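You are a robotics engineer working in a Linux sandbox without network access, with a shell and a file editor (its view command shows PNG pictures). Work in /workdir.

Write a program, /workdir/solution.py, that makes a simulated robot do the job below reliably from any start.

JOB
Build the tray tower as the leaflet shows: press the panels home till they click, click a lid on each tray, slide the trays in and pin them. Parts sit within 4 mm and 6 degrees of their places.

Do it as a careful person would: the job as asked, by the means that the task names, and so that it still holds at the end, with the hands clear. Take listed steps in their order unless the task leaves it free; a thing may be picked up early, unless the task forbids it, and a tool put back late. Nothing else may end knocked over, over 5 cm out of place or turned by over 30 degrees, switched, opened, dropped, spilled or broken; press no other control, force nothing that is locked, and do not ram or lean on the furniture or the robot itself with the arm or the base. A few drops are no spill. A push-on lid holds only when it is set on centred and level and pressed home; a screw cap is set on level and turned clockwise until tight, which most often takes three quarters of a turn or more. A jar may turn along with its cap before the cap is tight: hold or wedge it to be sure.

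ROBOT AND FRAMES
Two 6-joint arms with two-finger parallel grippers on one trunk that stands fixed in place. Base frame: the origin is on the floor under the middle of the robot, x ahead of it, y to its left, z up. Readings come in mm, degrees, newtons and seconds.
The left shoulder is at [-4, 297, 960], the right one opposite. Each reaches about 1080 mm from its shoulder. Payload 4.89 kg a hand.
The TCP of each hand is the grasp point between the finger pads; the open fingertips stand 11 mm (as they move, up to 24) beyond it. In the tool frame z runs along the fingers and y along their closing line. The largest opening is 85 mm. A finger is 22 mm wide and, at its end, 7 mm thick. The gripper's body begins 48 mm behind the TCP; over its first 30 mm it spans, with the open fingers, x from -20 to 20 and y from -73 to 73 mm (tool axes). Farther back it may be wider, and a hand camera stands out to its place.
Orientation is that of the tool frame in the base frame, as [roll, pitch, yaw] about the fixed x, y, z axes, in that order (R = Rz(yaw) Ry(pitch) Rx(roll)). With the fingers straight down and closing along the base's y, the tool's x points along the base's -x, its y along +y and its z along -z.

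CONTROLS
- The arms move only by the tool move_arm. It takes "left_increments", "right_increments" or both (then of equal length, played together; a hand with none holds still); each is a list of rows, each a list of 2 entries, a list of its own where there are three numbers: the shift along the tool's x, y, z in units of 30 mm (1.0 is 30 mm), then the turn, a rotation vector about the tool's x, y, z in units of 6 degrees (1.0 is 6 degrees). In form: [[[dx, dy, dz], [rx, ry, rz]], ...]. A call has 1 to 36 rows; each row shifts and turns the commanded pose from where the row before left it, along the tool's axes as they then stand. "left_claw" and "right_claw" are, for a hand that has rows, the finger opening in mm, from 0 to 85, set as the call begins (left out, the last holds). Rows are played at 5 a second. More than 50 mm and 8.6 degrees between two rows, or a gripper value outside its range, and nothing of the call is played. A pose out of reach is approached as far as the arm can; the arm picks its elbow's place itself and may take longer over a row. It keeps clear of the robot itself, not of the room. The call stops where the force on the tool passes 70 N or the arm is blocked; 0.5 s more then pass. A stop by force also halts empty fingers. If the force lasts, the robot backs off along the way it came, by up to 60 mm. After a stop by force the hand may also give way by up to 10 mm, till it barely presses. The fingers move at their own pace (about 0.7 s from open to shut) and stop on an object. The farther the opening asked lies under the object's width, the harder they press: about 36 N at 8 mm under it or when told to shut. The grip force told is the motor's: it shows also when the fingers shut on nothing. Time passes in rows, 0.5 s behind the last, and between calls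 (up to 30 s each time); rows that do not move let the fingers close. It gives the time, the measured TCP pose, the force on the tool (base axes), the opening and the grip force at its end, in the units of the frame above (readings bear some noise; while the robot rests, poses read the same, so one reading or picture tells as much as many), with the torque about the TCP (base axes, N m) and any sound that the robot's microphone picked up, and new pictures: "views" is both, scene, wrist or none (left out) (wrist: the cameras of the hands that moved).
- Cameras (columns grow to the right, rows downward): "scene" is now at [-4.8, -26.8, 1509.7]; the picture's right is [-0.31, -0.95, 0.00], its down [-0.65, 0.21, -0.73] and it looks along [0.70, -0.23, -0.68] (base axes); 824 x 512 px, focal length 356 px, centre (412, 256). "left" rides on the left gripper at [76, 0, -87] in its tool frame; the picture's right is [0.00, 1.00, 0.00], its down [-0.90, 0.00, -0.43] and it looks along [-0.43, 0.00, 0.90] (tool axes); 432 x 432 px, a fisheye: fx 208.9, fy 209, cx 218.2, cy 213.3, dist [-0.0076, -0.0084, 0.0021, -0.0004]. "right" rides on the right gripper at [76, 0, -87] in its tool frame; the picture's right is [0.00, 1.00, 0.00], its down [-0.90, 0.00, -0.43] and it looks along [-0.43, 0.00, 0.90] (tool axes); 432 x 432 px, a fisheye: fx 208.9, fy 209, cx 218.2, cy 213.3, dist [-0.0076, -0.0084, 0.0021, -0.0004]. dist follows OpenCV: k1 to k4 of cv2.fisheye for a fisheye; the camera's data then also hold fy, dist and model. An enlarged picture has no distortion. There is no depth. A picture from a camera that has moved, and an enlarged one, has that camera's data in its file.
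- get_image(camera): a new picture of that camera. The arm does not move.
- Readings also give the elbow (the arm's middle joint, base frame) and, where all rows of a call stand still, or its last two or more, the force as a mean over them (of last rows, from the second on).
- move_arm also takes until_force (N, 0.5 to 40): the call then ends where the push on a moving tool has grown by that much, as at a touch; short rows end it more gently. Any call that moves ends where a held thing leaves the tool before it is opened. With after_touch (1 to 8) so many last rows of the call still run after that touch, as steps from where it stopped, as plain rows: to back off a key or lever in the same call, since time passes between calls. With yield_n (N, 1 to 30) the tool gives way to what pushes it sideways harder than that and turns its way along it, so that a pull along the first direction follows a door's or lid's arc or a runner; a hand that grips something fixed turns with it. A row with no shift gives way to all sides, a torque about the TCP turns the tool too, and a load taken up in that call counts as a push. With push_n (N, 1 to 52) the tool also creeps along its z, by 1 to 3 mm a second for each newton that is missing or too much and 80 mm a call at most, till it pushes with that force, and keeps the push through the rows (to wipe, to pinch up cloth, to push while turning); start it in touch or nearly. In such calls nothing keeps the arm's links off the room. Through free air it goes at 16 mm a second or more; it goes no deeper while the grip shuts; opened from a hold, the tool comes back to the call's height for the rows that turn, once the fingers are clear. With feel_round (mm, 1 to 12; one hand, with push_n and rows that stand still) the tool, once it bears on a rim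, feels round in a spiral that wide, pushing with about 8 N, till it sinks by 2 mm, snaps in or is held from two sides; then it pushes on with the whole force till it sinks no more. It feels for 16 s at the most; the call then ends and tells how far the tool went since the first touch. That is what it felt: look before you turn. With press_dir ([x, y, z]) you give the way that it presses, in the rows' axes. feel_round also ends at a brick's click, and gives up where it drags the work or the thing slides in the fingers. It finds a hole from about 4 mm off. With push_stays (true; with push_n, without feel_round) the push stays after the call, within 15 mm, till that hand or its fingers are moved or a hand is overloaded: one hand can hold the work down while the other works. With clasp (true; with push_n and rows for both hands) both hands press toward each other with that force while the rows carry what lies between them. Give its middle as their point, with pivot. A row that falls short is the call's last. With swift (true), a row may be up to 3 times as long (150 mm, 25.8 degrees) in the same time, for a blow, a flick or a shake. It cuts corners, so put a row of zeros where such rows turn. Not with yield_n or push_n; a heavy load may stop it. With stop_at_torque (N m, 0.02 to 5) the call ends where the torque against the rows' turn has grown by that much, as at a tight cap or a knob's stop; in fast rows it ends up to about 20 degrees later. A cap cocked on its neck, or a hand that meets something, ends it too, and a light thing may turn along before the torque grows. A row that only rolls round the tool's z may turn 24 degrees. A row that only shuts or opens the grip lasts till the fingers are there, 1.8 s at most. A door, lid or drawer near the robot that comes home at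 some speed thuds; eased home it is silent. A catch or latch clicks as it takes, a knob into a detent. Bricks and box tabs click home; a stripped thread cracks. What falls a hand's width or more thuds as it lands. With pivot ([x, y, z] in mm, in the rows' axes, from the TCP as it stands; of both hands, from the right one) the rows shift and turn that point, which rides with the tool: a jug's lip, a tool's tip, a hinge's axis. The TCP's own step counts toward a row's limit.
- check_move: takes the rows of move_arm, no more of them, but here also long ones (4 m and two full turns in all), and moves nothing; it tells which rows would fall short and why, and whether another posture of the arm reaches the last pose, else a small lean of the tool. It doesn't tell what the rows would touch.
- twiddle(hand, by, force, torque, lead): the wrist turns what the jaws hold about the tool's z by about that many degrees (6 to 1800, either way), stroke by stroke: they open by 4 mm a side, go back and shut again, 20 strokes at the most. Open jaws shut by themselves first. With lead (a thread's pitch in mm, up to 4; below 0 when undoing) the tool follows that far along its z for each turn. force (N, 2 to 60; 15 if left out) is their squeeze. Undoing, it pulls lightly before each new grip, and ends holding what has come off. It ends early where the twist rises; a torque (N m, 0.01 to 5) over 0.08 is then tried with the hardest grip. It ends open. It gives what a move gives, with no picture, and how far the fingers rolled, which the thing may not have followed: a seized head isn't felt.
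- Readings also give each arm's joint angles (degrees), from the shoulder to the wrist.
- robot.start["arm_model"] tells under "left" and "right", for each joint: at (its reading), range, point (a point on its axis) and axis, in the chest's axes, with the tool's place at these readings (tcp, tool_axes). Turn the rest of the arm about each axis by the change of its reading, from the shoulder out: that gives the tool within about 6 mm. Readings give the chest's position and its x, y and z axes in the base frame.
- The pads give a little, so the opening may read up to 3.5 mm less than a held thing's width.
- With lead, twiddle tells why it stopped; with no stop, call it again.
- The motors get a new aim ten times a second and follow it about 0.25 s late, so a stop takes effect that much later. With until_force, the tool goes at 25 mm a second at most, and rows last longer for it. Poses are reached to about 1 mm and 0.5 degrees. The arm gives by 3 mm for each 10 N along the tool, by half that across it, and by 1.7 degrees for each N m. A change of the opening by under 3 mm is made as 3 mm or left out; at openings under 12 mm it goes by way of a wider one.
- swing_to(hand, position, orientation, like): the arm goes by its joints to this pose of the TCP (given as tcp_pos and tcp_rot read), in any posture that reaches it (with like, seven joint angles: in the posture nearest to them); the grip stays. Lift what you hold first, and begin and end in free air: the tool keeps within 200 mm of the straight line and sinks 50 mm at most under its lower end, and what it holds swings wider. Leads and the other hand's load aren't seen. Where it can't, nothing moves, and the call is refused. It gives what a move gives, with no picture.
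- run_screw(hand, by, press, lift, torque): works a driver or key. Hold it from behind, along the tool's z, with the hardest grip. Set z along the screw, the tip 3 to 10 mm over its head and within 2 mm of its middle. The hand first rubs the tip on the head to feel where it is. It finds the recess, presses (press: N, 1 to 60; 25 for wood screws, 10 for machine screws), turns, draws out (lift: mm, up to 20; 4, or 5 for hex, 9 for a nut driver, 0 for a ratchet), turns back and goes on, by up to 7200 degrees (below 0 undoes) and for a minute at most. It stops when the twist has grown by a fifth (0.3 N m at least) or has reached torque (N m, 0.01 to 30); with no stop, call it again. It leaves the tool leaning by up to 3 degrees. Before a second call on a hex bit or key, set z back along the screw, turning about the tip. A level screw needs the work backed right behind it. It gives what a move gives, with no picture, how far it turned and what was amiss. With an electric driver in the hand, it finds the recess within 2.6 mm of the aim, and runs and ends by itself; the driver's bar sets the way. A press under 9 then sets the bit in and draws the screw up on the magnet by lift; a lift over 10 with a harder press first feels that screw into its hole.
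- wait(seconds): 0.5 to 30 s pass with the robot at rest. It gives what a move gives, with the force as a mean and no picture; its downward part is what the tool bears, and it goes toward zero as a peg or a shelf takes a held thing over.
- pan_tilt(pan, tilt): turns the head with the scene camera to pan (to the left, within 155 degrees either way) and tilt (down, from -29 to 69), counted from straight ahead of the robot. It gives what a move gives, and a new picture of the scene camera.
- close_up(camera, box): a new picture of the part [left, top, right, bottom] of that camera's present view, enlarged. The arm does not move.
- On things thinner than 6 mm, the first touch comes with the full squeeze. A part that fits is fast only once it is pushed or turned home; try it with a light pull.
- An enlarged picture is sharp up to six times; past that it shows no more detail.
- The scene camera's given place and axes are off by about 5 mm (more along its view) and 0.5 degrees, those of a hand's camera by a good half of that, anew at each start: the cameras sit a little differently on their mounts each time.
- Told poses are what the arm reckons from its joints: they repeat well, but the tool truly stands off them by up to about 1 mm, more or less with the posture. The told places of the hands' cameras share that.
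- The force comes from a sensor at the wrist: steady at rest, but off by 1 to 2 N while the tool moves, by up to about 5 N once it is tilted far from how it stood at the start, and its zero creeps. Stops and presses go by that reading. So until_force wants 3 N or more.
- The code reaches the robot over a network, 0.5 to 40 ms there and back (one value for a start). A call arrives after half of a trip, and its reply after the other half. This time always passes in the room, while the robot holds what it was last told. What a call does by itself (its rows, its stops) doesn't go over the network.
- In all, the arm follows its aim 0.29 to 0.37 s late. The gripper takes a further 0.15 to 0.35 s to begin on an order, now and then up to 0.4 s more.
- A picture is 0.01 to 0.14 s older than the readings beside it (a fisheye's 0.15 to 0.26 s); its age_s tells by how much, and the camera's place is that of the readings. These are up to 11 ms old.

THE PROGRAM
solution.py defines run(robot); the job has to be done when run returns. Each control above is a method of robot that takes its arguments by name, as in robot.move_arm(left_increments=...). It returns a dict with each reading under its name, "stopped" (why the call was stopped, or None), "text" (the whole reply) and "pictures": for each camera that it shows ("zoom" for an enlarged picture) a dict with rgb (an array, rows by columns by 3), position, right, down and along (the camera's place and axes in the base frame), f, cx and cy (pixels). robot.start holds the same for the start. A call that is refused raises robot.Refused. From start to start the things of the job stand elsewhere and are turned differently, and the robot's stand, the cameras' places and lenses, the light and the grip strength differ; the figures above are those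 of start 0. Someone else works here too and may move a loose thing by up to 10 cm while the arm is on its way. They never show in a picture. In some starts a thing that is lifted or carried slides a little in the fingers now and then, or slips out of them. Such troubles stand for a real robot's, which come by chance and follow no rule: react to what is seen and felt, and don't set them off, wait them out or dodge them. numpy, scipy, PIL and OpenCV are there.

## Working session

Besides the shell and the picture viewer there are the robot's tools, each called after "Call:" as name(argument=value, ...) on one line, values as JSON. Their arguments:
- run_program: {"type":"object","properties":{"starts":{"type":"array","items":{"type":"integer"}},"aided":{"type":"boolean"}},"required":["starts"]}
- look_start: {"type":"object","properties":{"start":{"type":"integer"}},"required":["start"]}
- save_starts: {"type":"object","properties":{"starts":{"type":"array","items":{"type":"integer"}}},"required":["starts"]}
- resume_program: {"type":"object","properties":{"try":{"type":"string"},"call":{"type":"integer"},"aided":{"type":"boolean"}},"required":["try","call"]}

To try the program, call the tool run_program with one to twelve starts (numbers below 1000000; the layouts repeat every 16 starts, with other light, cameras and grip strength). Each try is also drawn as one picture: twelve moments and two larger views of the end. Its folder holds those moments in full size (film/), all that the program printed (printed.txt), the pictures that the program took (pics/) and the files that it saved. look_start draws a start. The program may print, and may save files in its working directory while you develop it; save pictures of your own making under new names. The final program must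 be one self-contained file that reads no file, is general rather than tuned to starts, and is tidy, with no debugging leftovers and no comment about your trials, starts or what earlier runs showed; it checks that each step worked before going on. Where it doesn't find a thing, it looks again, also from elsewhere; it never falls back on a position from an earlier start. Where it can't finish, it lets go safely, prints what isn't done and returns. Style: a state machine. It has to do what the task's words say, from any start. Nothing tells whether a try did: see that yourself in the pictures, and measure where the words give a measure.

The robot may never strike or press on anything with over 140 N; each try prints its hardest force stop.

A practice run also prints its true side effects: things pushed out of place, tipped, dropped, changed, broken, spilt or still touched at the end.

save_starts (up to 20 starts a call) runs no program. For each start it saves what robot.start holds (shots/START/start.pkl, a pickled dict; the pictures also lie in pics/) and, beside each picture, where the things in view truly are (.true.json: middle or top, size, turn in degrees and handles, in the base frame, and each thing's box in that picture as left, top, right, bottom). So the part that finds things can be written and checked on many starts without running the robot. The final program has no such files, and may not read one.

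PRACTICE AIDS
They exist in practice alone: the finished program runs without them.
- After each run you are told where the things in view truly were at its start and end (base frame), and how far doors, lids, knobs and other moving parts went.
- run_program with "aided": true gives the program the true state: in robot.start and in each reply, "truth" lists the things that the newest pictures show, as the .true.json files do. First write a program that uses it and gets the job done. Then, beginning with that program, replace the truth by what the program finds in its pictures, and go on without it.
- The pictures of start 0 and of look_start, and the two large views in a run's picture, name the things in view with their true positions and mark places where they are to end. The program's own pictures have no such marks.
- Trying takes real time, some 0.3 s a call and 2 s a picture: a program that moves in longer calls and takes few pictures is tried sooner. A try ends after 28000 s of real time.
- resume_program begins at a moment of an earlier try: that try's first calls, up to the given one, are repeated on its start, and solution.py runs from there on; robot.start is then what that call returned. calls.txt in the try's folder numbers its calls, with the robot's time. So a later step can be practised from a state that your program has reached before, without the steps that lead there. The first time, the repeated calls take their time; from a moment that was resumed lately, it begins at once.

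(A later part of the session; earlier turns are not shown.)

```bash
cd /workdir && cat src/f_motion.py
```

```text
# ---------------------------------------------------------------- what is where, and moving among it

class Setback(Exception):
    """A step did not go as planned."""


class NoWay(Setback):
    """A hand has no clear way to a pose; it has not moved."""


class Thing:
    """A part. It stands by itself, or rides on its parent: another part or a hand."""

    def __init__(self, name, kind=None):
        self.name, self.kind = name, kind or name
        self.parent, self.offset, self.children = None, None, []
        self.doubt = 0.0     # how far its place may be off
        self.last = None     # where it was before it went missing
        self.losses = 0      # how often it has gone missing since it was last picked up
        self.fallen = False  # it lies or leans anyhow, or was picked up so
        self.fitted = False  # it has been checked in its final seat

    @property
    def shape(self):
        stands = self.parent is None and self.known and slant(self.place) < 20
        return (FALLEN_SHAPES if self.fallen and not stands else SHAPES)[self.kind]

    @property
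    def place(self):
        return self.offset if self.parent is None else self.parent.place @ self.offset

    @property
    def root(self):
        return self.parent.root if isinstance(self.parent, Thing) else self

    @property
    def known(self):
        return self.root.offset is not None

    def put(self, offset, parent=None):
        if isinstance(self.parent, Thing):
            self.parent.children.remove(self)
        self.parent, self.offset = parent, None if offset is None else squared(offset)
        if isinstance(parent, Thing):
            parent.children.append(self)

    @property
    def middle(self):
        return apply(self.place, self.shape.middle)

    def go_missing(self):
        self.last, self.losses = self.place, self.losses + 1
        self.put(None)

    @contextmanager
    def imagined(self, offset, parent=None):
        before = self.offset, self.parent
        self.put(offset, parent)
        try:
            yield
        finally:
            self.put(*before)

    def family(self):
        return [self] + [thing for child in self.children for thing in child.family()]

    def members(self):
        """The shapes of this part and of all that rides on it, with their poses in its frame."""
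        return [(self.shape, EYE)] + [(shape, child.offset @ offset)
                                      for child in self.children for shape, offset in child.members()]

    def wire(self):
        return np.vstack([apply(offset, shape.wire) for shape, offset in self.members()])

    def boxes(self, grow=0.0):
        return placed_boxes(self.shape, self.place.tobytes(), grow)


@lru_cache(maxsize=500)
def placed_boxes(shape, place, grow):
    return [box.placed(np.frombuffer(place).reshape(4, 4), grow) for box in shape.boxes]


class Room:
    """The table with the wall at its right edge, and the things on it."""

    def __init__(self, things):
        self.table = Thing("table")
        self.things = things
        self.bumps = []   # tool poses at which a travelling hand met something

    def standing(self):
        """The things that stand on the table by themselves."""
        return [thing for thing in self.things if thing.parent is None and thing.known]

    def missing(self):
        return [thing for thing in self.things if thing.parent is None and not thing.known]

    def fallen(self):
        """The things that lie or lean anyhow, the uppermost first."""
        return sorted((thing for thing in self.standing() if thing.fallen), key=lambda thing: -thing.middle[2])

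    def boxes(self, without=(), grow=0.0):
        return [box for thing in self.things if thing.known and thing not in without for box in thing.boxes(grow)]

    def keep_out(self):
        """The next table and the back of this one; all of it, as long as something tall has not been found."""
        depth, width = TABLE_SIZE
        zones = [Box((0, depth), (width + 15, 2 * width), (-20, 150)),
                 Box((depth - 40, depth), (0, 2 * width), (0, 900))]
        missing = {thing.kind for thing in self.missing()}
        if missing & {"rack", "block", "base"} or (missing & set(HOLDERS) and not self.fallen()):
            zones.append(Box((0, depth), (0, width), (-20, 185)))
        if "leaflet" in missing:
            zones.append(Box((430, depth), (150, width), (0, 280)))
        return [zone.placed(self.table.place) for zone in zones]

    def margins(self, hand, tools, gap, load=None, ignore=(), beside=(), zones=True):
        """For each tool pose, the room to spare before the arm, the hand or its load meets a limit.

        load is a thing with its pose in the tool frame. Things in ignore count for nothing; those in beside
        are worked on: the load may touch them, the pads may graze them, and the rest of the hand may come close.
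        """
        tools = np.asarray(tools)
        joints, spare, balls = hand.arm.solve(tools)
        low, high = hand.arm.limits.T
        centres, radii = balls[..., :3], balls[0, :, 3]
        to_table = inv(self.table.place)
        on_table = apply(to_table, centres)
        margins = [3 * np.minimum(joints - low - 4, high - joints - 4).min(axis=1), spare - 7,
                   3 * (62 - np.abs(joints[:, 4] - 90)),
                   (on_table[..., 1] - radii - 7 - self.table.doubt).min(axis=1),
                   (on_table[..., 2] - radii - 30).min(axis=1),
                   (np.hypot(centres[..., 0], centres[..., 1]) - radii - 130).min(axis=1)]
        if np.min(margins) < -25:
            return np.min(margins, axis=0)

        points, slack = gripper_points(round(gap))
        touching = slack < 2
        pads = np.flatnonzero(touching)
        if load:
            wire = apply(load[1], load[0].wire())
            points, slack = np.vstack([points, wire]), np.r_[slack, np.full(len(wire), 1.5)]
            touching = np.r_[touching, np.ones(len(wire), bool)]
            ignore = list(ignore) + load[0].family()
        points = points @ tools[:, :3, :3].transpose(0, 2, 1) + tools[:, None, :3, 3]
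        on_table = apply(to_table, points)
        wall = on_table[..., 1] - self.table.doubt
        margins += [np.where(touching, 4 * wall, wall - 8).min(axis=1),
                    np.where(touching, 10 * on_table[..., 2] + 35, 4 * (on_table[..., 2] - slack)).min(axis=1)]

        other = hand.other.resting_balls()
        margins += [[ball_gap(some, other, radii) - 30 for some in centres],
                    [min(ball_gap(some[::7], other) - 30, ball_gap(some[::7], own[:24]) - 12)
                     for some, own in zip(points, balls)]]

        things = [thing for thing in self.things if thing.known and thing not in ignore]
        worked_on = Boxes(box for thing in things if thing in beside for box in thing.boxes())
        rest = Boxes([box for thing in things if thing not in beside for box in thing.boxes(thing.root.doubt)]
                     + (self.keep_out() if zones else []))
        margins += [rest.clearance(centres, radii + 12), worked_on.clearance(centres, radii + 12),
                    rest.clearance(points, slack), 4 * worked_on.clearance(points[:, ~touching], slack[~touching], 8),
                    15 * worked_on.clearance(points[:, pads], 0, 1) + 15]
        return np.min(margins, axis=0)

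    def margin(self, *args, **options):
        return self.margins(*args, **options).min()

    def route(self, hand, start, goal, gap, load):
        """Tool poses from start to goal, clear of everything; None if there is no way."""
        ends = [self.margin(hand, [end], gap, load) for end in (start, goal)]
        if ends[1] < -3:
            return None

        def attempt(stops):
            path = [start]
            for stop in stops:
                leg = glide(hand.arm, path[-1], stop)
                if leg is None:
                    return None
                path += leg
            places = np.array(path)[:, :3, 3]
            if any(np.linalg.norm(place - bump[:3, 3]) < min(40, np.linalg.norm(place - places[0]))
                   for bump in self.bumps for place in places):
                return None
            needed = np.minimum(12, np.min([end - 1.5 + 0.1 * np.linalg.norm(places - tool[:3, 3], axis=1)
                                            for end, tool in zip(ends, (start, goal))], axis=0))
            for some in (slice(2, None, 5), slice(None)):
                if len(path[some]) and np.any(self.margins(hand, path[some], gap, load) < needed[some]):
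                    return None
            return path

        def raised(tool, height, back=0.0):
            toward = unit((hand.foot - tool[:3, 3]) * (1, 1, 0))
            return shift(*(back * toward + (0, 0, max(height - tool[2, 3], 0)))) @ tool

        def ways():
            yield [goal]
            top = max(start[2, 3], goal[2, 3])
            for back, rise in itertools.product((0, 50), (0, 25, 50, 80, 120, 170, 230)):
                yield [raised(start, top + rise, back), raised(goal, top + rise, back), goal]
            chance = np.random.default_rng(0)
            for _ in range(150):
                height = top + chance.uniform(0, 220)
                middle = (start[:3, 3] + goal[:3, 3]) / 2 + chance.uniform(-160, 160, 3)
                via = shift(middle[0], middle[1], height) @ pointing(chance.uniform(-180, 180), chance.uniform(-15, 15))
                yield [raised(start, chance.uniform(start[2, 3], height), chance.choice((0, 40))), via,
                       raised(goal, chance.uniform(goal[2, 3], height), chance.choice((0, 40))), goal]

        return next(filter(None, map(attempt, ways())), None)


def ball_gap(points, balls, radii=0.0):
    """The least distance between balls round the points and other balls (x, y, z, radius)."""
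    return ((cdist(points, balls[:, :3]) - balls[:, 3]).min(axis=1) - radii).min()


@lru_cache(maxsize=None)
def gripper_points(gap):
    """Points on the gripper, and the distance that each is to keep from things."""
    wires = [box.wire(8 if i < 2 else 16) for i, box in enumerate(gripper_boxes(gap))]
    return np.vstack(wires), np.hstack([np.full(len(wire), 1.5 if i < 2 else 4.0) for i, wire in enumerate(wires)])


def line(start, goal, step):
    """Evenly spaced poses on the straight way, without the start."""
    spin = Rotation.from_matrix(start[:3, :3].T @ goal[:3, :3]).as_rotvec(degrees=True)
    way = goal[:3, 3] - start[:3, 3]
    count = int(max(1, np.ceil(max(np.linalg.norm(way) / step, np.linalg.norm(spin) / min(step, 7)))))
    return [shift(*(way * share)) @ start @ from_twist(np.r_[0, 0, 0, spin * share])
            for share in np.arange(1, count + 1) / count]


def glide(arm, start, goal):
    """Poses on the straight way that ease in and out, rolling the way round that the wrist allows."""
    axis = np.cross(start[:3, 2], goal[:3, 2])
    swing = unit(axis) * np.degrees(np.arctan2(np.linalg.norm(axis), start[:3, 2] @ goal[:3, 2]))
    roll = heading(inv(from_twist(np.r_[0, 0, 0, swing]) @ start) @ goal)
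    way = goal[:3, 3] - start[:3, 3]
    if max(np.linalg.norm(way), abs(roll), np.linalg.norm(swing)) < 0.01:
        return []
    for total in (roll, roll - np.copysign(360, roll)):
        count = 1 + int(1.4 * max(np.linalg.norm(way) / 44, np.hypot(total, np.linalg.norm(swing)) / 8)) + 1
        time = np.arange(1, count + 1) / count
        path = [pose(from_twist(np.r_[0, 0, 0, swing * share])[:3, :3] @ start[:3, :3], start[:3, 3] + way * share)
                @ turn("z", total * share) for share in time - 0.45 * np.sin(2 * np.pi * time) / (2 * np.pi)]
        if np.abs(np.diff(arm.solve(np.array([start] + path))[0][:, 5])).max() < 90:
            return path
    return None


class Hand:
    """One arm with its gripper and camera."""

    def __init__(self, name, link, room):
        self.name, self.link, self.room = name, link, room
        start = link.robot.start
        self.arm = Arm(start["arm_model"][name], np.array(start["chest position"]))
        self.foot = self.arm.foot * self.arm.mirror
        self.lens = Picture(start["pictures"][name])
        self.correction = EYE
        self.calibrated = False
        self.usable = True
        self.aim = self.place
        self.rest, self.rest_balls = None, None
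        self.other = None
        self.load = None
        self.pinch = None   # the point, in the tool frame, about which the load can swing

    @property
    def place(self):
        reading = self.link.reading
        return pose(Rotation.from_euler("xyz", reading[self.name + "_tcp_rot"], degrees=True).as_matrix(),
                    reading[self.name + "_tcp_pos"])

    @property
    def gap(self):
        return float(np.clip(self.link.reading[self.name + "_finger_gap"], 0, OPEN))

    @property
    def force(self):
        return np.array(self.link.reading[self.name + "_ft_force"])

    def carrying(self):
        return self.load and (self.load, self.load.offset)

    def balls(self, tool):
        body = [np.r_[apply(tool, centre), radius] for centre, radius in
                (((0, 0, -10), 62), ((0, 0, -70), 78), ((80, 0, -100), 30))]
        return np.vstack([self.arm.solve(tool)[2], body])

    def resting_balls(self):
        """The room that this arm takes up while the other one works."""
        return self.balls(self.place) if self.rest is None else self.rest_balls

    def rests_at(self, tool):
        self.rest, self.rest_balls = tool, self.balls(tool)

    def play(self, path, gap=None, still=1, free=True, **options):
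        """Runs through the poses. Returns why the robot stopped, or None. free: the tool touches nothing."""
        path = list(path)
        path += [path[-1] if path else self.aim] * still
        if gap is not None:
            options[self.name + "_claw"] = float(np.clip(gap, 0, OPEN))
        stopped = None
        while path and not stopped:
            rows = []
            for tool in path[:36]:
                twist = to_twist(inv(self.aim) @ tool)
                rows.append([(twist[:3] / 30).tolist(), (twist[3:] / 6).tolist()])
                self.aim = tool
            path = path[36:]
            stopped = self.link.call("move_arm", **{self.name + "_increments": rows}, **options)["stopped"]
        distance, angle = difference(self.aim, self.place)
        if stopped or "push_n" in options or (free and (distance > 3 or angle > 1.2)):
            self.aim = self.place
        elif free:
            self.aim = self.aim @ from_twist(0.25 * to_twist(inv(self.aim) @ self.place))
        return stopped

    def slide_by(self, way, step=5.0, **options):
        """Shifts the tool in a straight line, maybe in touch with something."""
        return self.play(line(self.aim, shift(*way) @ self.aim, step), free=False, **options)

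    def settle(self, goal, point):
        """Creeps up on the goal until the point, given in the tool frame, is where it belongs."""
        self.play(line(self.aim, goal, 5))
        for _ in range(4):
            miss = apply(goal, point) - apply(self.place, point)
            if np.linalg.norm(miss * (1, 1, 0.5)) < 0.3:
                return
            self.play([shift(*(0.8 * miss)) @ self.aim], free=False)

    def travel(self, goal, gap=None):
        """Goes to the goal round everything that is known."""
        if gap is not None and gap < self.gap - 10:
            self.play([], gap)
        for _ in range(2):
            path = self.room.route(self, self.aim, goal, max(gap or 0, self.gap), self.carrying())
            if path is None:
                raise NoWay(f"the {self.name} hand finds no clear way")
            stopped = self.play(path[1:], gap)
            if stopped:
                if "left the tool" not in stopped:
                    self.room.bumps.append(self.place)
                raise Setback(f"the {self.name} hand was stopped on its way: {stopped}")
            distance, angle = difference(goal, self.place)
            if distance < 3 and angle < 1.5:
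                return
        raise Setback(f"the {self.name} hand does not get to its goal")

    def rise(self, height):
        """Goes straight up until the hand and its load are this high over the table, if the arm reaches."""
        lowest = self.aim[2, 3] - 25
        if self.load:
            lowest = min(lowest, apply(self.load.place, self.load.wire())[:, 2].min())
        if lowest < TABLE_HEIGHT + height:
            path = line(self.aim, shift(z=TABLE_HEIGHT + height - lowest) @ self.aim, 15)
            margins = np.array([self.room.margin(self, [tool], self.gap, ignore=self.room.things, zones=False)
                                for tool in path])
            self.play(itertools.compress(path, np.cumprod(margins > min(0, margins[0] - 2))))

    def face(self, point, views, bearing=None, above=15.0):
        """Goes to the first of the views of the point that it can reach: (yaw, pitch, distance) of the camera.

        The yaw counts from the bearing, or else from the line between the shoulder and the point. The point comes
        to lie the given angle above the picture's middle, away from the fingers.
        """
        if bearing is None:
            bearing = np.degrees(np.arctan2(point[1] - self.foot[1], point[0] - self.foot[0]))
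        for yaw, pitch, distance in views:
            tool = pointing(bearing + yaw, pitch + above - CAMERA_TILT)
            sight = tool @ CAMERA @ turn("x", above)
            tool = shift(*(point - distance * sight[:3, 2] - sight[:3, 3])) @ tool
            if self.room.margin(self, [tool], self.gap, self.carrying()) > 10:
                with suppress(NoWay):
                    self.travel(tool)
                    return True
        return False

    def picture(self, points=None):
        """The whole picture of this hand's camera, or an enlarged one of the points."""
        self.lens.frame = self.place @ CAMERA @ self.correction
        boxes = [box.placed(self.place, 1.5) for box in gripper_boxes(self.gap)[:-1]]
        return Picture(self.link.picture(self.name, self.lens, points), self.correction, boxes,
                       self.other.resting_balls())


class Link:
    """The calls to the robot, with its latest readings and the clicks that it has heard."""

    def __init__(self, robot):
        self.robot = robot
        self.reading = dict(robot.start)
        self.clicks = 0

    def call(self, control, **arguments):
        try:
            reply = getattr(self.robot, control)(**arguments)
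        except self.robot.Refused as refusal:
            raise Setback(f"{control} was refused: {refusal}") from refusal
        self.reading.update(reply)
        self.clicks += sum(text.count("snap") + text.count("click")
                           for text in reply["text"].splitlines() if text.startswith("heard"))
        return reply

    def picture(self, camera, view, points):
        if points is None:
            return self.call("get_image", camera=camera)["pictures"][camera]
        pixels = view.project(points)
        size = np.array(view.rgb.shape[1::-1])
        reach = size if view.bend is None else 0.85 * view.focal
        low = np.maximum(np.maximum(pixels.min(axis=0) - 5, view.middle - reach), 0)
        high = np.minimum(np.minimum(pixels.max(axis=0) + 5, view.middle + reach), size - 1)
        if np.any(high - low < 12):
            raise Setback(f"the {camera} camera does not face what it is to look at")
        return self.call("close_up", camera=camera, box=np.r_[low, high].astype(int).tolist())["pictures"]["zoom"]
```

```bash
cd /workdir && cat src/i_builder.py
```

```text
# ---------------------------------------------------------------- the state machine

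STEPS = PANELS + ("top",) + TRAYS + ("pin",)
HARDEST_PRESS = 56.0
MOST_LAG = 5.0    # how far the tool may stay behind its aim, beyond what the force on it accounts for
MOST_TRIES = 24   # moves and setbacks for one step of the leaflet
MOST_MISSES = 3   # failed tries at a seat, before the thing is put down and taken anew
PROBES = ((0, 0), (1.3, 0), (-1.3, 0), (0, 1.1), (0, -1.1), (2.6, 0), (-2.6, 0), (0, 2.2), (0, -2.2), (4, 0), (-4, 0))


def make_parts():
    """All things, in the order in which they are best looked for."""
    parts = {name: Thing(name) for name in ("rack", "block") + TRAYS + ("leaflet", "base", "top") + PANELS + ("pin",)}
    parts.update({f"lid {number}": Thing(f"lid {number}", "lid") for number in range(1, len(TRAYS) + 1)})
    for name, offset in IN_HOLDER.items():
        parts[name].put(offset, parts[HOLDERS[name]])
    return parts


class Builder:
    """Each state is a method that does one step, checks it and returns the next state, or raises a Setback."""

    def __init__(self, robot):
        self.link = Link(robot)
        self.parts = make_parts()
        self.room = Room(list(self.parts.values()))
        self.hands = [Hand(name, self.link, self.room) for name in HANDS]
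        for hand, other in zip(self.hands, reversed(self.hands)):
            hand.other = other
        self.eyes = Eyes(self.link, self.room, self.parts, self.hands)
        self.planner = Planner(self.room, self.parts, self.hands)
        self.hand = None       # the one at work; the other rests
        self.move = None
        self.retreat = None    # where the hand backs off to if the present step fails
        self.focus = None      # where the present step takes place
        self.misses = 0        # failed tries at the seat with the present hold
        self.tries = Counter()

    def run(self):
        state = State.SURVEY
        while state is not State.DONE:
            try:
                debug("--", state.name, self.link.reading["clock"])
                state = getattr(self, state.name.lower())()
            except Exception as setback:   # whatever went wrong, the hand has to let go safely and get clear
                print(f"{state.name.lower()}: {setback}")
                debug(*([] if isinstance(setback, Setback) else ["CRASH", __import__("traceback").format_exc()]))
                if isinstance(setback, NoWay):
                    self.room.bumps.clear()
                state = self.after_setback(state)
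        undone = [name for name in STEPS if not self.parts[name].fitted]
        print("Not done: " + ", ".join(undone) if undone else "The tray tower is built and pinned.")

    def step(self):
        """The part that the leaflet asks for next."""
        return next((name for name in STEPS if not self.parts[name].fitted), None)

    def after_setback(self, state):
        task = "finish" if state is State.FINISH else "survey" if state is State.SURVEY else self.step()
        self.tries[task] += 1
        if task == "finish":
            return State.FINISH if self.tries[task] < 3 else State.DONE
        if task == "survey":
            return State.SURVEY if self.tries[task] < 5 else State.DONE
        return State.RECOVER if self.tries[task] < MOST_TRIES else State.FINISH

    # ---- helpers

    def lost(self):
        return [thing.name for thing in self.room.missing() if thing.kind != "leaflet"]

    def look_round(self, point):
        self.eyes.look_over(self.hand, point)
        if self.hand.calibrated and any(thing.kind in LOOSE and thing.losses for thing in self.room.missing()):
            self.eyes.hunt(self.hand, point)
            self.eyes.look_over(self.hand, point)

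    def choose_rest(self, hand):
        """Parks the hand where it hides the least of the table from the head."""
        table, area = self.room.table.place, self.eyes.work_area()
        side = np.sign(hand.foot[1])
        view = copy.copy(self.eyes.scene_lens)

        def hiding(tool):
            view.boxes, view.balls = [], hand.balls(tool)
            return view.hidden(area).mean() - 0.0002 * side * apply(inv(table), tool[:3, 3])[1]

        rests = [flat(*hand.foot[:2], height, heading(table) + side * swing) @ shift(x=out) @ pointing(0)
                 for swing in range(-40, 70, 8) for out, height in ((380, 1180), (320, 1130))]
        for tool in sorted(rests, key=hiding):
            if self.room.margin(hand, [tool], OPEN) > 12:
                with suppress(NoWay):
                    hand.travel(tool)
                    return tool
        return hand.aim

    def park(self, hand):
        if difference(hand.aim, hand.rest)[0] > 10:
            hand.travel(hand.rest)

    def take_up(self, hand):
        """Makes this the hand at work."""
        self.park(hand.other)
        self.hand = self.planner.favourite = hand
        if not hand.calibrated:
            self.eyes.calibrate(hand)

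    def tool_at(self, off=(0, 0, 0)):
        """The tool pose that puts the held thing this far from its seat."""
        return self.move.seat.place(off) @ inv(self.move.thing.offset)

    def gone_in(self):
        """How far the held thing is from its seat, along the seat's axes."""
        seat = self.move.seat
        return (self.move.thing.place[:3, 3] - seat.place()[:3, 3]) @ seat.frame[:3, :3]

    def holding(self):
        grasp, gap = self.move.grasp, self.hand.gap
        least = max(1.2, grasp.width - 5)
        return min(least, 8) < gap < grasp.opening - 3 if grasp.askew else least < gap < grasp.width + 3

    def check_hold(self):
        if not self.holding():
            raise Setback(f"the {self.move.thing.name} is not held as it should be")

    def confirm(self, thing, picture, refine=True):
        """Makes sure that the place of a thing is known exactly."""
        if self.eyes.locate(thing, picture, refine=refine) in (Sight.GONE, Sight.DOUBTFUL):
            self.focus = thing.place[:3, 3]
            thing.go_missing()
            raise Setback(f"the {thing.name} is not where it was")
        if thing.doubt > 2 * EXACT:
            raise Setback(f"the {thing.name} does not show well")

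    def look_down_at(self, thing):
        """Measures a thing from just over it, together with what it stands in or on."""
        root = thing.root
        picture = self.hand.picture(apply(root.place, root.wire()))
        if root.kind in HOLDERS.values():
            self.eyes.check_holder(root, picture, thing)
        if not thing.known:
            raise Setback(f"the {thing.name} does not stand in its holder")
        self.confirm(root, picture)

    def look_at_seat(self, refine):
        """Measures the held thing and what it is to go on, in one picture."""
        thing, seat, hand, _ = self.move
        self.check_hold()
        host = seat.parent and seat.parent.root
        picture = hand.picture(np.vstack([apply(each.place, each.wire()) for each in (thing, host) if each]))
        if self.eyes.see_load(hand, picture) in (Sight.GONE, Sight.DOUBTFUL) and seat.action is not State.LAY:
            raise self.miss("does not sit in the fingers as it should")
        if host and seat.action is not State.SLIDE:
            self.confirm(host, picture, refine)

    def miss(self, what):
        self.misses += 1
        return Setback(f"the {self.move.thing.name} {what}")

    def probes(self):
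        """Shifts round the seat, first along the way in which the fingers hold the thing least surely."""
        ways = unit(self.hand.aim[:3, :2].T * (1, 1, 0)) @ self.move.seat.frame[:3, :3]
        return np.array(PROBES) @ ways

    def sink(self, way, unloaded):
        """Takes the held thing down by one short step, and makes sure that nothing else holds the arm up."""
        hand, clicks = self.hand, self.link.clicks
        stopped = hand.slide_by((0, 0, -way), 1.5)
        self.check_hold()
        lag = difference(hand.aim, hand.place)[0] - 0.5 * np.linalg.norm(hand.force - unloaded)
        debug("lag", lag)
        if (stopped or lag > MOST_LAG) and self.link.clicks == clicks:
            self.misses = MOST_MISSES
            raise Setback(f"the {hand.name} arm is held up as it lowers the {self.move.thing.name}")

    def lower(self, depth, step):
        """Lowers the held thing to this height over its seat. Tells whether something bore it before."""
        unloaded = self.hand.force
        while self.gone_in()[2] > depth:
            self.sink(np.clip(self.gone_in()[2] + 0.5, step, 4.5), unloaded)
            debug("down", self.gone_in(), self.hand.force - unloaded)
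            if (self.hand.force - unloaded)[2] > 2.5:
                return self.gone_in()[2] > depth
        return False

    def enter(self):
        """Brings the held thing past the rim of its seat, or else to where it has sunk the deepest."""
        thing, seat, hand, _ = self.move
        over, heights, clicks = seat.lead_in[-1][2] - 2, [], self.link.clicks
        for probe in self.probes():
            hand.settle(self.tool_at(probe + (0, 0, over)), thing.offset[:3, 3])
            if not self.lower(max(over - 8, over / 2), 2) or self.link.clicks > clicks:
                return
            heights.append((self.gone_in()[2] + 0.2 * np.linalg.norm(probe), tuple(probe)))
            hand.slide_by((0, 0, over - self.gone_in()[2] + 1), 3)
        hand.settle(self.tool_at(np.add(min(heights)[1], (0, 0, over))), thing.offset[:3, 3])

    def set_down(self):
        """Lowers the held thing until something bears it. Tells whether that is its seat."""
        return self.lower(-18, 1.5) and self.gone_in()[2] < 6

    # ---- states

    def survey(self):
        """Finds the table, takes the arms out of the head's view and looks for all things."""
        tries = self.tries["survey"]
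        first = self.link.robot.start
        if tries:
            pan, tilt = first["head pan, tilt"]
            first = self.link.call("pan_tilt", pan=pan + (12, -12, 25, -25)[tries - 1], tilt=tilt)
        self.eyes.find_table(first["pictures"]["scene"])
        rests = []
        for hand in self.hands:   # the left one first: it is the farther from the wall
            rests.append(self.choose_rest(hand))
            self.eyes.find_table(self.link.picture("scene", None, None))
        self.eyes.scan_scene()
        for hand, rest in zip(self.hands, rests):
            hand.rests_at(rest)
        middle = apply(self.room.table.place, (200, 330, 0))
        self.hand = self.planner.favourite = min(self.hands, key=lambda hand: np.linalg.norm(hand.foot - middle))
        return State.SEARCH

    def search(self):
        """Looks for what is missing from ever new places, then measures what only the head has seen."""
        if not self.hand.usable:
            self.take_up(self.hand.other)
        hand = self.hand
        if self.focus is not None:
            self.look_round(self.focus)
        if self.lost():
            if not hand.load:
                self.park(hand)
            self.eyes.scan_scene()
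        for spot in itertools.product((170, 380), (400, 180, 650), [0]):
            if self.lost():
                self.look_round(apply(self.room.table.place, spot))
        if self.parts["base"].known:
            self.take_up(hand)
        for thing in self.room.standing():
            if thing.known and thing.doubt > HAND_DOUBT and not hand.load:
                self.eyes.look_over(hand, thing.place[:3, 3])
        if self.lost() and not self.room.fallen():
            raise Setback("cannot find: " + ", ".join(self.lost()))
        return State.PLAN

    def plan(self):
        """Chooses the next move; with a thing in hand, whether to go on with it or to put it away."""
        if self.hand.load:
            thing, seat, hand, grasp = self.move
            grasp = grasp._replace(tool=inv(thing.offset))
            if self.misses >= MOST_MISSES or self.planner.seat_margin(hand, thing, grasp, seat) < LEASTS[-1] - 1:
                self.planner.note_failure(self.move)
                self.move = self.move._replace(seat=self.planner.put_away(self.move) or seat)
                self.misses = 0
            return State.CARRY
        if self.lost() and not self.room.fallen():
            return State.SEARCH
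        self.tries[self.step()] += 1
        if self.step() is None or self.tries[self.step()] > MOST_TRIES:
            return State.FINISH
        move = self.planner.next_move(self.step())
        if move is None:
            raise Setback(f"no hand gets at the {self.step()} part")
        debug("move", move.thing.name, move.seat.parent and move.seat.parent.name, move.hand.name, move.grasp[1:],
              self.planner.pick_margin(move.hand, move.thing, move.grasp), self.planner.seat_margin(move.hand, move.thing, move.grasp, move.seat))
        self.take_up(move.hand)
        self.move, self.misses = move, 0
        return State.PICK

    def pick(self):
        """Looks at the thing from just over it, takes it and lifts it."""
        thing, _, hand, grasp = self.move
        expected = thing.place
        self.focus = expected[:3, 3]
        self.planner.note_failure(self.move)
        if in_tower(thing):
            self.confirm(thing.root, self.eyes.tower_picture(hand))
        hand.travel(shift(*approach(thing, grasp)) @ thing.place @ grasp.tool, grasp.opening)
        if not in_tower(thing):
            self.look_down_at(thing)
        distance, angle = difference(expected, thing.place)
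        if distance > 25 or angle > 15:
            self.planner.forget_failure(self.move)
            return State.PLAN
        if self.planner.pick_margin(hand, thing, grasp) < LEASTS[-1] - 1:
            return State.PLAN
        tool, way_in, way_out = thing.place @ grasp.tool, approach(thing, grasp), lift(thing)
        self.retreat = shift(*way_in) @ tool
        hand.play(line(hand.aim, self.retreat, 10) + line(self.retreat, shift(*0.64 * way_in) @ tool, 10), still=0)
        if hand.play(line(hand.aim, tool, 5), until_force=8):
            raise Setback(f"the fingers meet something on their way down to the {thing.name}")
        hand.settle(tool, (0, 0, 0))
        hand.play([], gap=0, free=False)
        debug("grip", hand.gap, hand.force)
        self.check_hold()
        x, _, z, _, tilt, _ = to_twist(inv(tool) @ hand.place)
        thing.put(inv(grasp.tool @ from_twist(np.array([x, 0, z, 0, tilt, 0]))), hand)
        hand.load, hand.pinch, thing.losses, self.retreat = thing, grasp.pinch, 0, None
        if hand.slide_by(way_out, 8):
            raise Setback(f"the {thing.name} does not come up")
        debug("lift", hand.gap, hand.force)
        self.check_hold()
        self.planner.forget_failure(self.move)
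        return State.CARRY

    def carry(self):
        """Brings the thing up to its seat, looking at both on the way."""
        thing, seat, hand, grasp = self.move
        self.focus = seat.place()[:3, 3]
        if thing.fallen:
            hand.rise(160)
            self.check_hold()
            thing.fallen = thing.kind not in PANELS or grasp.width > PANEL_THICKNESS or grasp.askew
        if thing.fallen:
            self.eyes.see_load(hand, hand.picture(), droop=48)
        picture = None
        if seat.action is State.SLIDE:
            picture = self.eyes.tower_picture(hand)
        elif seat.parent and seat.parent.kind in TRAYS:
            picture = self.eyes.tray_picture(hand, seat.parent, heading(self.tool_at()) + 180)
        if picture:
            self.confirm(seat.parent, picture)
        hand.travel(self.tool_at(seat.lead_in[0]))
        self.look_at_seat(refine=not picture)
        for off in seat.lead_in[1:]:
            self.retreat = self.tool_at(seat.lead_in[0])
            if hand.play(line(hand.aim, self.retreat, 10) + line(self.retreat, self.tool_at(off), 8)):
                raise Setback(f"the {thing.name} does not get to its seat")
            self.look_at_seat(refine=False)
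        return seat.action

    def press(self):
        """Sets the thing into its seat and presses, step by step, until it clicks."""
        thing, _, hand, _ = self.move
        clicks, unloaded, touch = self.link.clicks, hand.force, None
        self.enter()
        while self.link.clicks == clicks:
            height, push = self.gone_in()[2], np.linalg.norm(hand.force - unloaded)
            debug("press", self.gone_in(), hand.force - unloaded, hand.gap)
            if touch is None and push > 10:
                touch = height
            slid = touch is not None and height < touch - 4
            if slid or push > (HARDEST_PRESS if height < 8 else 25) or height < -18:
                if slid:
                    thing.put(inv(hand.place) @ shift(z=touch - 1 - height) @ thing.place, hand)
                if thing.kind == "back" and self.gone_in()[2] < 4:   # its faces look alike; only one way round clicks
                    thing.put(thing.offset @ turn("z", 180), hand)
                raise self.miss("slides in the fingers as it is pressed" if slid else "does not click home")
            self.sink(np.clip(height - 2, 3, 5), unloaded)
        debug("home", self.gone_in(), hand.force - unloaded)
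        return State.RELEASE

    def slide(self):
        """Slides the tray along its rails until it meets the back."""
        thing, seat, hand, _ = self.move
        base = seat.parent
        hand.settle(self.tool_at(seat.lead_in[-1]), apply(thing.offset, (0, 44, 0)))
        self.retreat = self.tool_at((0, TRAY_ENTRY - 12, 4))
        for along, height in ((TRAY_ENTRY + 20, 7), (TRAY_ENTRY + 36, 2.5), (2.5, 1.5)):
            stopped = hand.slide_by(base.place[:3, :3] @ ((0, along, height) - self.gone_in()), 5, until_force=7)
            debug("slide", self.gone_in(), hand.force @ base.place[:3, :3], stopped)
            self.check_hold()
            if (stopped and self.gone_in()[1] < -2) or (along == TRAY_ENTRY + 36 and self.eyes.tower_gives_way(hand)):
                raise self.miss("tray catches in the tower")
        if not self.set_down():
            raise self.miss("tray does not come to lie on its rails")
        return State.RELEASE

    def thread(self):
        """Lowers the pin through the handles, feeling round where it catches."""
        thing, seat, hand, _ = self.move
        hand.settle(self.tool_at((0, 0, 130)), thing.offset[:3, 3])
        self.retreat = self.tool_at(seat.lead_in[0])
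        for probe in self.probes():
            if probe.any():
                hand.play(line(hand.aim, self.tool_at(probe + (0, 0, self.gone_in()[2] + 4)), 2), free=False)
            hand.slide_by((0, 0, -self.gone_in()[2] - 3), 4, until_force=6)
            debug("thread", self.gone_in(), hand.force)
            self.check_hold()
            if self.gone_in()[2] < 3:
                return State.RELEASE
        raise self.miss("does not go through the handles")

    def lay(self):
        """Lowers the thing until the table or its holder bears it."""
        thing, seat, hand, grasp = self.move
        self.retreat = self.tool_at(seat.lead_in[0])
        if seat.parent:
            self.enter()
        else:
            hand.settle(self.tool_at((0, 0, 20)), thing.offset[:3, 3])
        if not self.set_down() and grasp.tipped is None:
            self.misses = MOST_MISSES
            raise Setback(f"the {thing.name} does not come to rest where it is put down")
        return State.RELEASE

    def release(self):
        """Eases off, opens and draws the hand clear."""
        thing, seat, hand, _ = self.move
        hand.play(line(hand.aim, hand.place, 5), free=False)
        hand.play([], gap=hand.gap + 10, free=False)
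        thing.fallen = seat.parent is None and thing.kind in HOLDERS
        thing.put(seat.offset if seat.parent else thing.place if thing.fallen else levelled(thing.place), seat.parent)
        hand.load, self.retreat = None, None
        hand.play(line(hand.aim, shift(*(seat.frame[:3, :3] @ seat.way_out)) @ hand.aim, 10))
        return State.CHECK

    def check(self):
        """Looks whether the thing has stayed where it was let go."""
        thing, seat, hand, grasp = self.move
        if grasp.tipped is not None:   # it has toppled from its edge and has to be found anew
            thing.go_missing()
            return State.RECOVER
        if seat.action is State.SLIDE:
            picture = self.eyes.tower_picture(hand)
            self.confirm(thing.root, picture)
            self.eyes.see_tray(thing, picture)
            if thing.offset[1, 3] < seat.offset[1, 3] - 2:
                raise Setback(f"the {thing.name} tray stands out of the tower")
            thing.fitted = True
        elif thing.fallen:
            thing.last = thing.place
            self.eyes.examine(hand, thing)
        else:
            thing.fitted = seat.parent is self.parts["base"]
            self.look_down_at(thing)
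        return State.PLAN

    def recover(self):
        """Backs the hand off and takes stock of what it holds."""
        hand, retreat = self.hand, self.retreat
        self.retreat = None
        if hand.load and not self.holding():
            self.focus = hand.load.place[:3, 3]
            hand.load.go_missing()
            hand.load = None
        if self.move and not hand.load:
            hand.play([], gap=max(self.move.grasp.opening, hand.gap + 8), free=False)
        if retreat is not None:
            hand.play(line(hand.aim, retreat, 8))
        if hand.load and 0 < self.misses < MOST_MISSES and not self.room.missing():
            return State.PLAN
        hand.rise(200)
        return State.SEARCH

    def finish(self):
        """Puts down what the hand may still hold, and takes the hands clear."""
        hand = self.hand
        if self.retreat is not None:
            self.recover()
        if hand.load:
            seat = self.planner.put_away(self.move)
            if seat is None:
                raise Setback(f"there is no place to put the {hand.load.name} down")
            self.move = self.move._replace(seat=seat)
            self.carry()
            self.lay()
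            self.release()
        self.park(hand)
        return State.DONE


def run(robot):
    Builder(robot).run()
```

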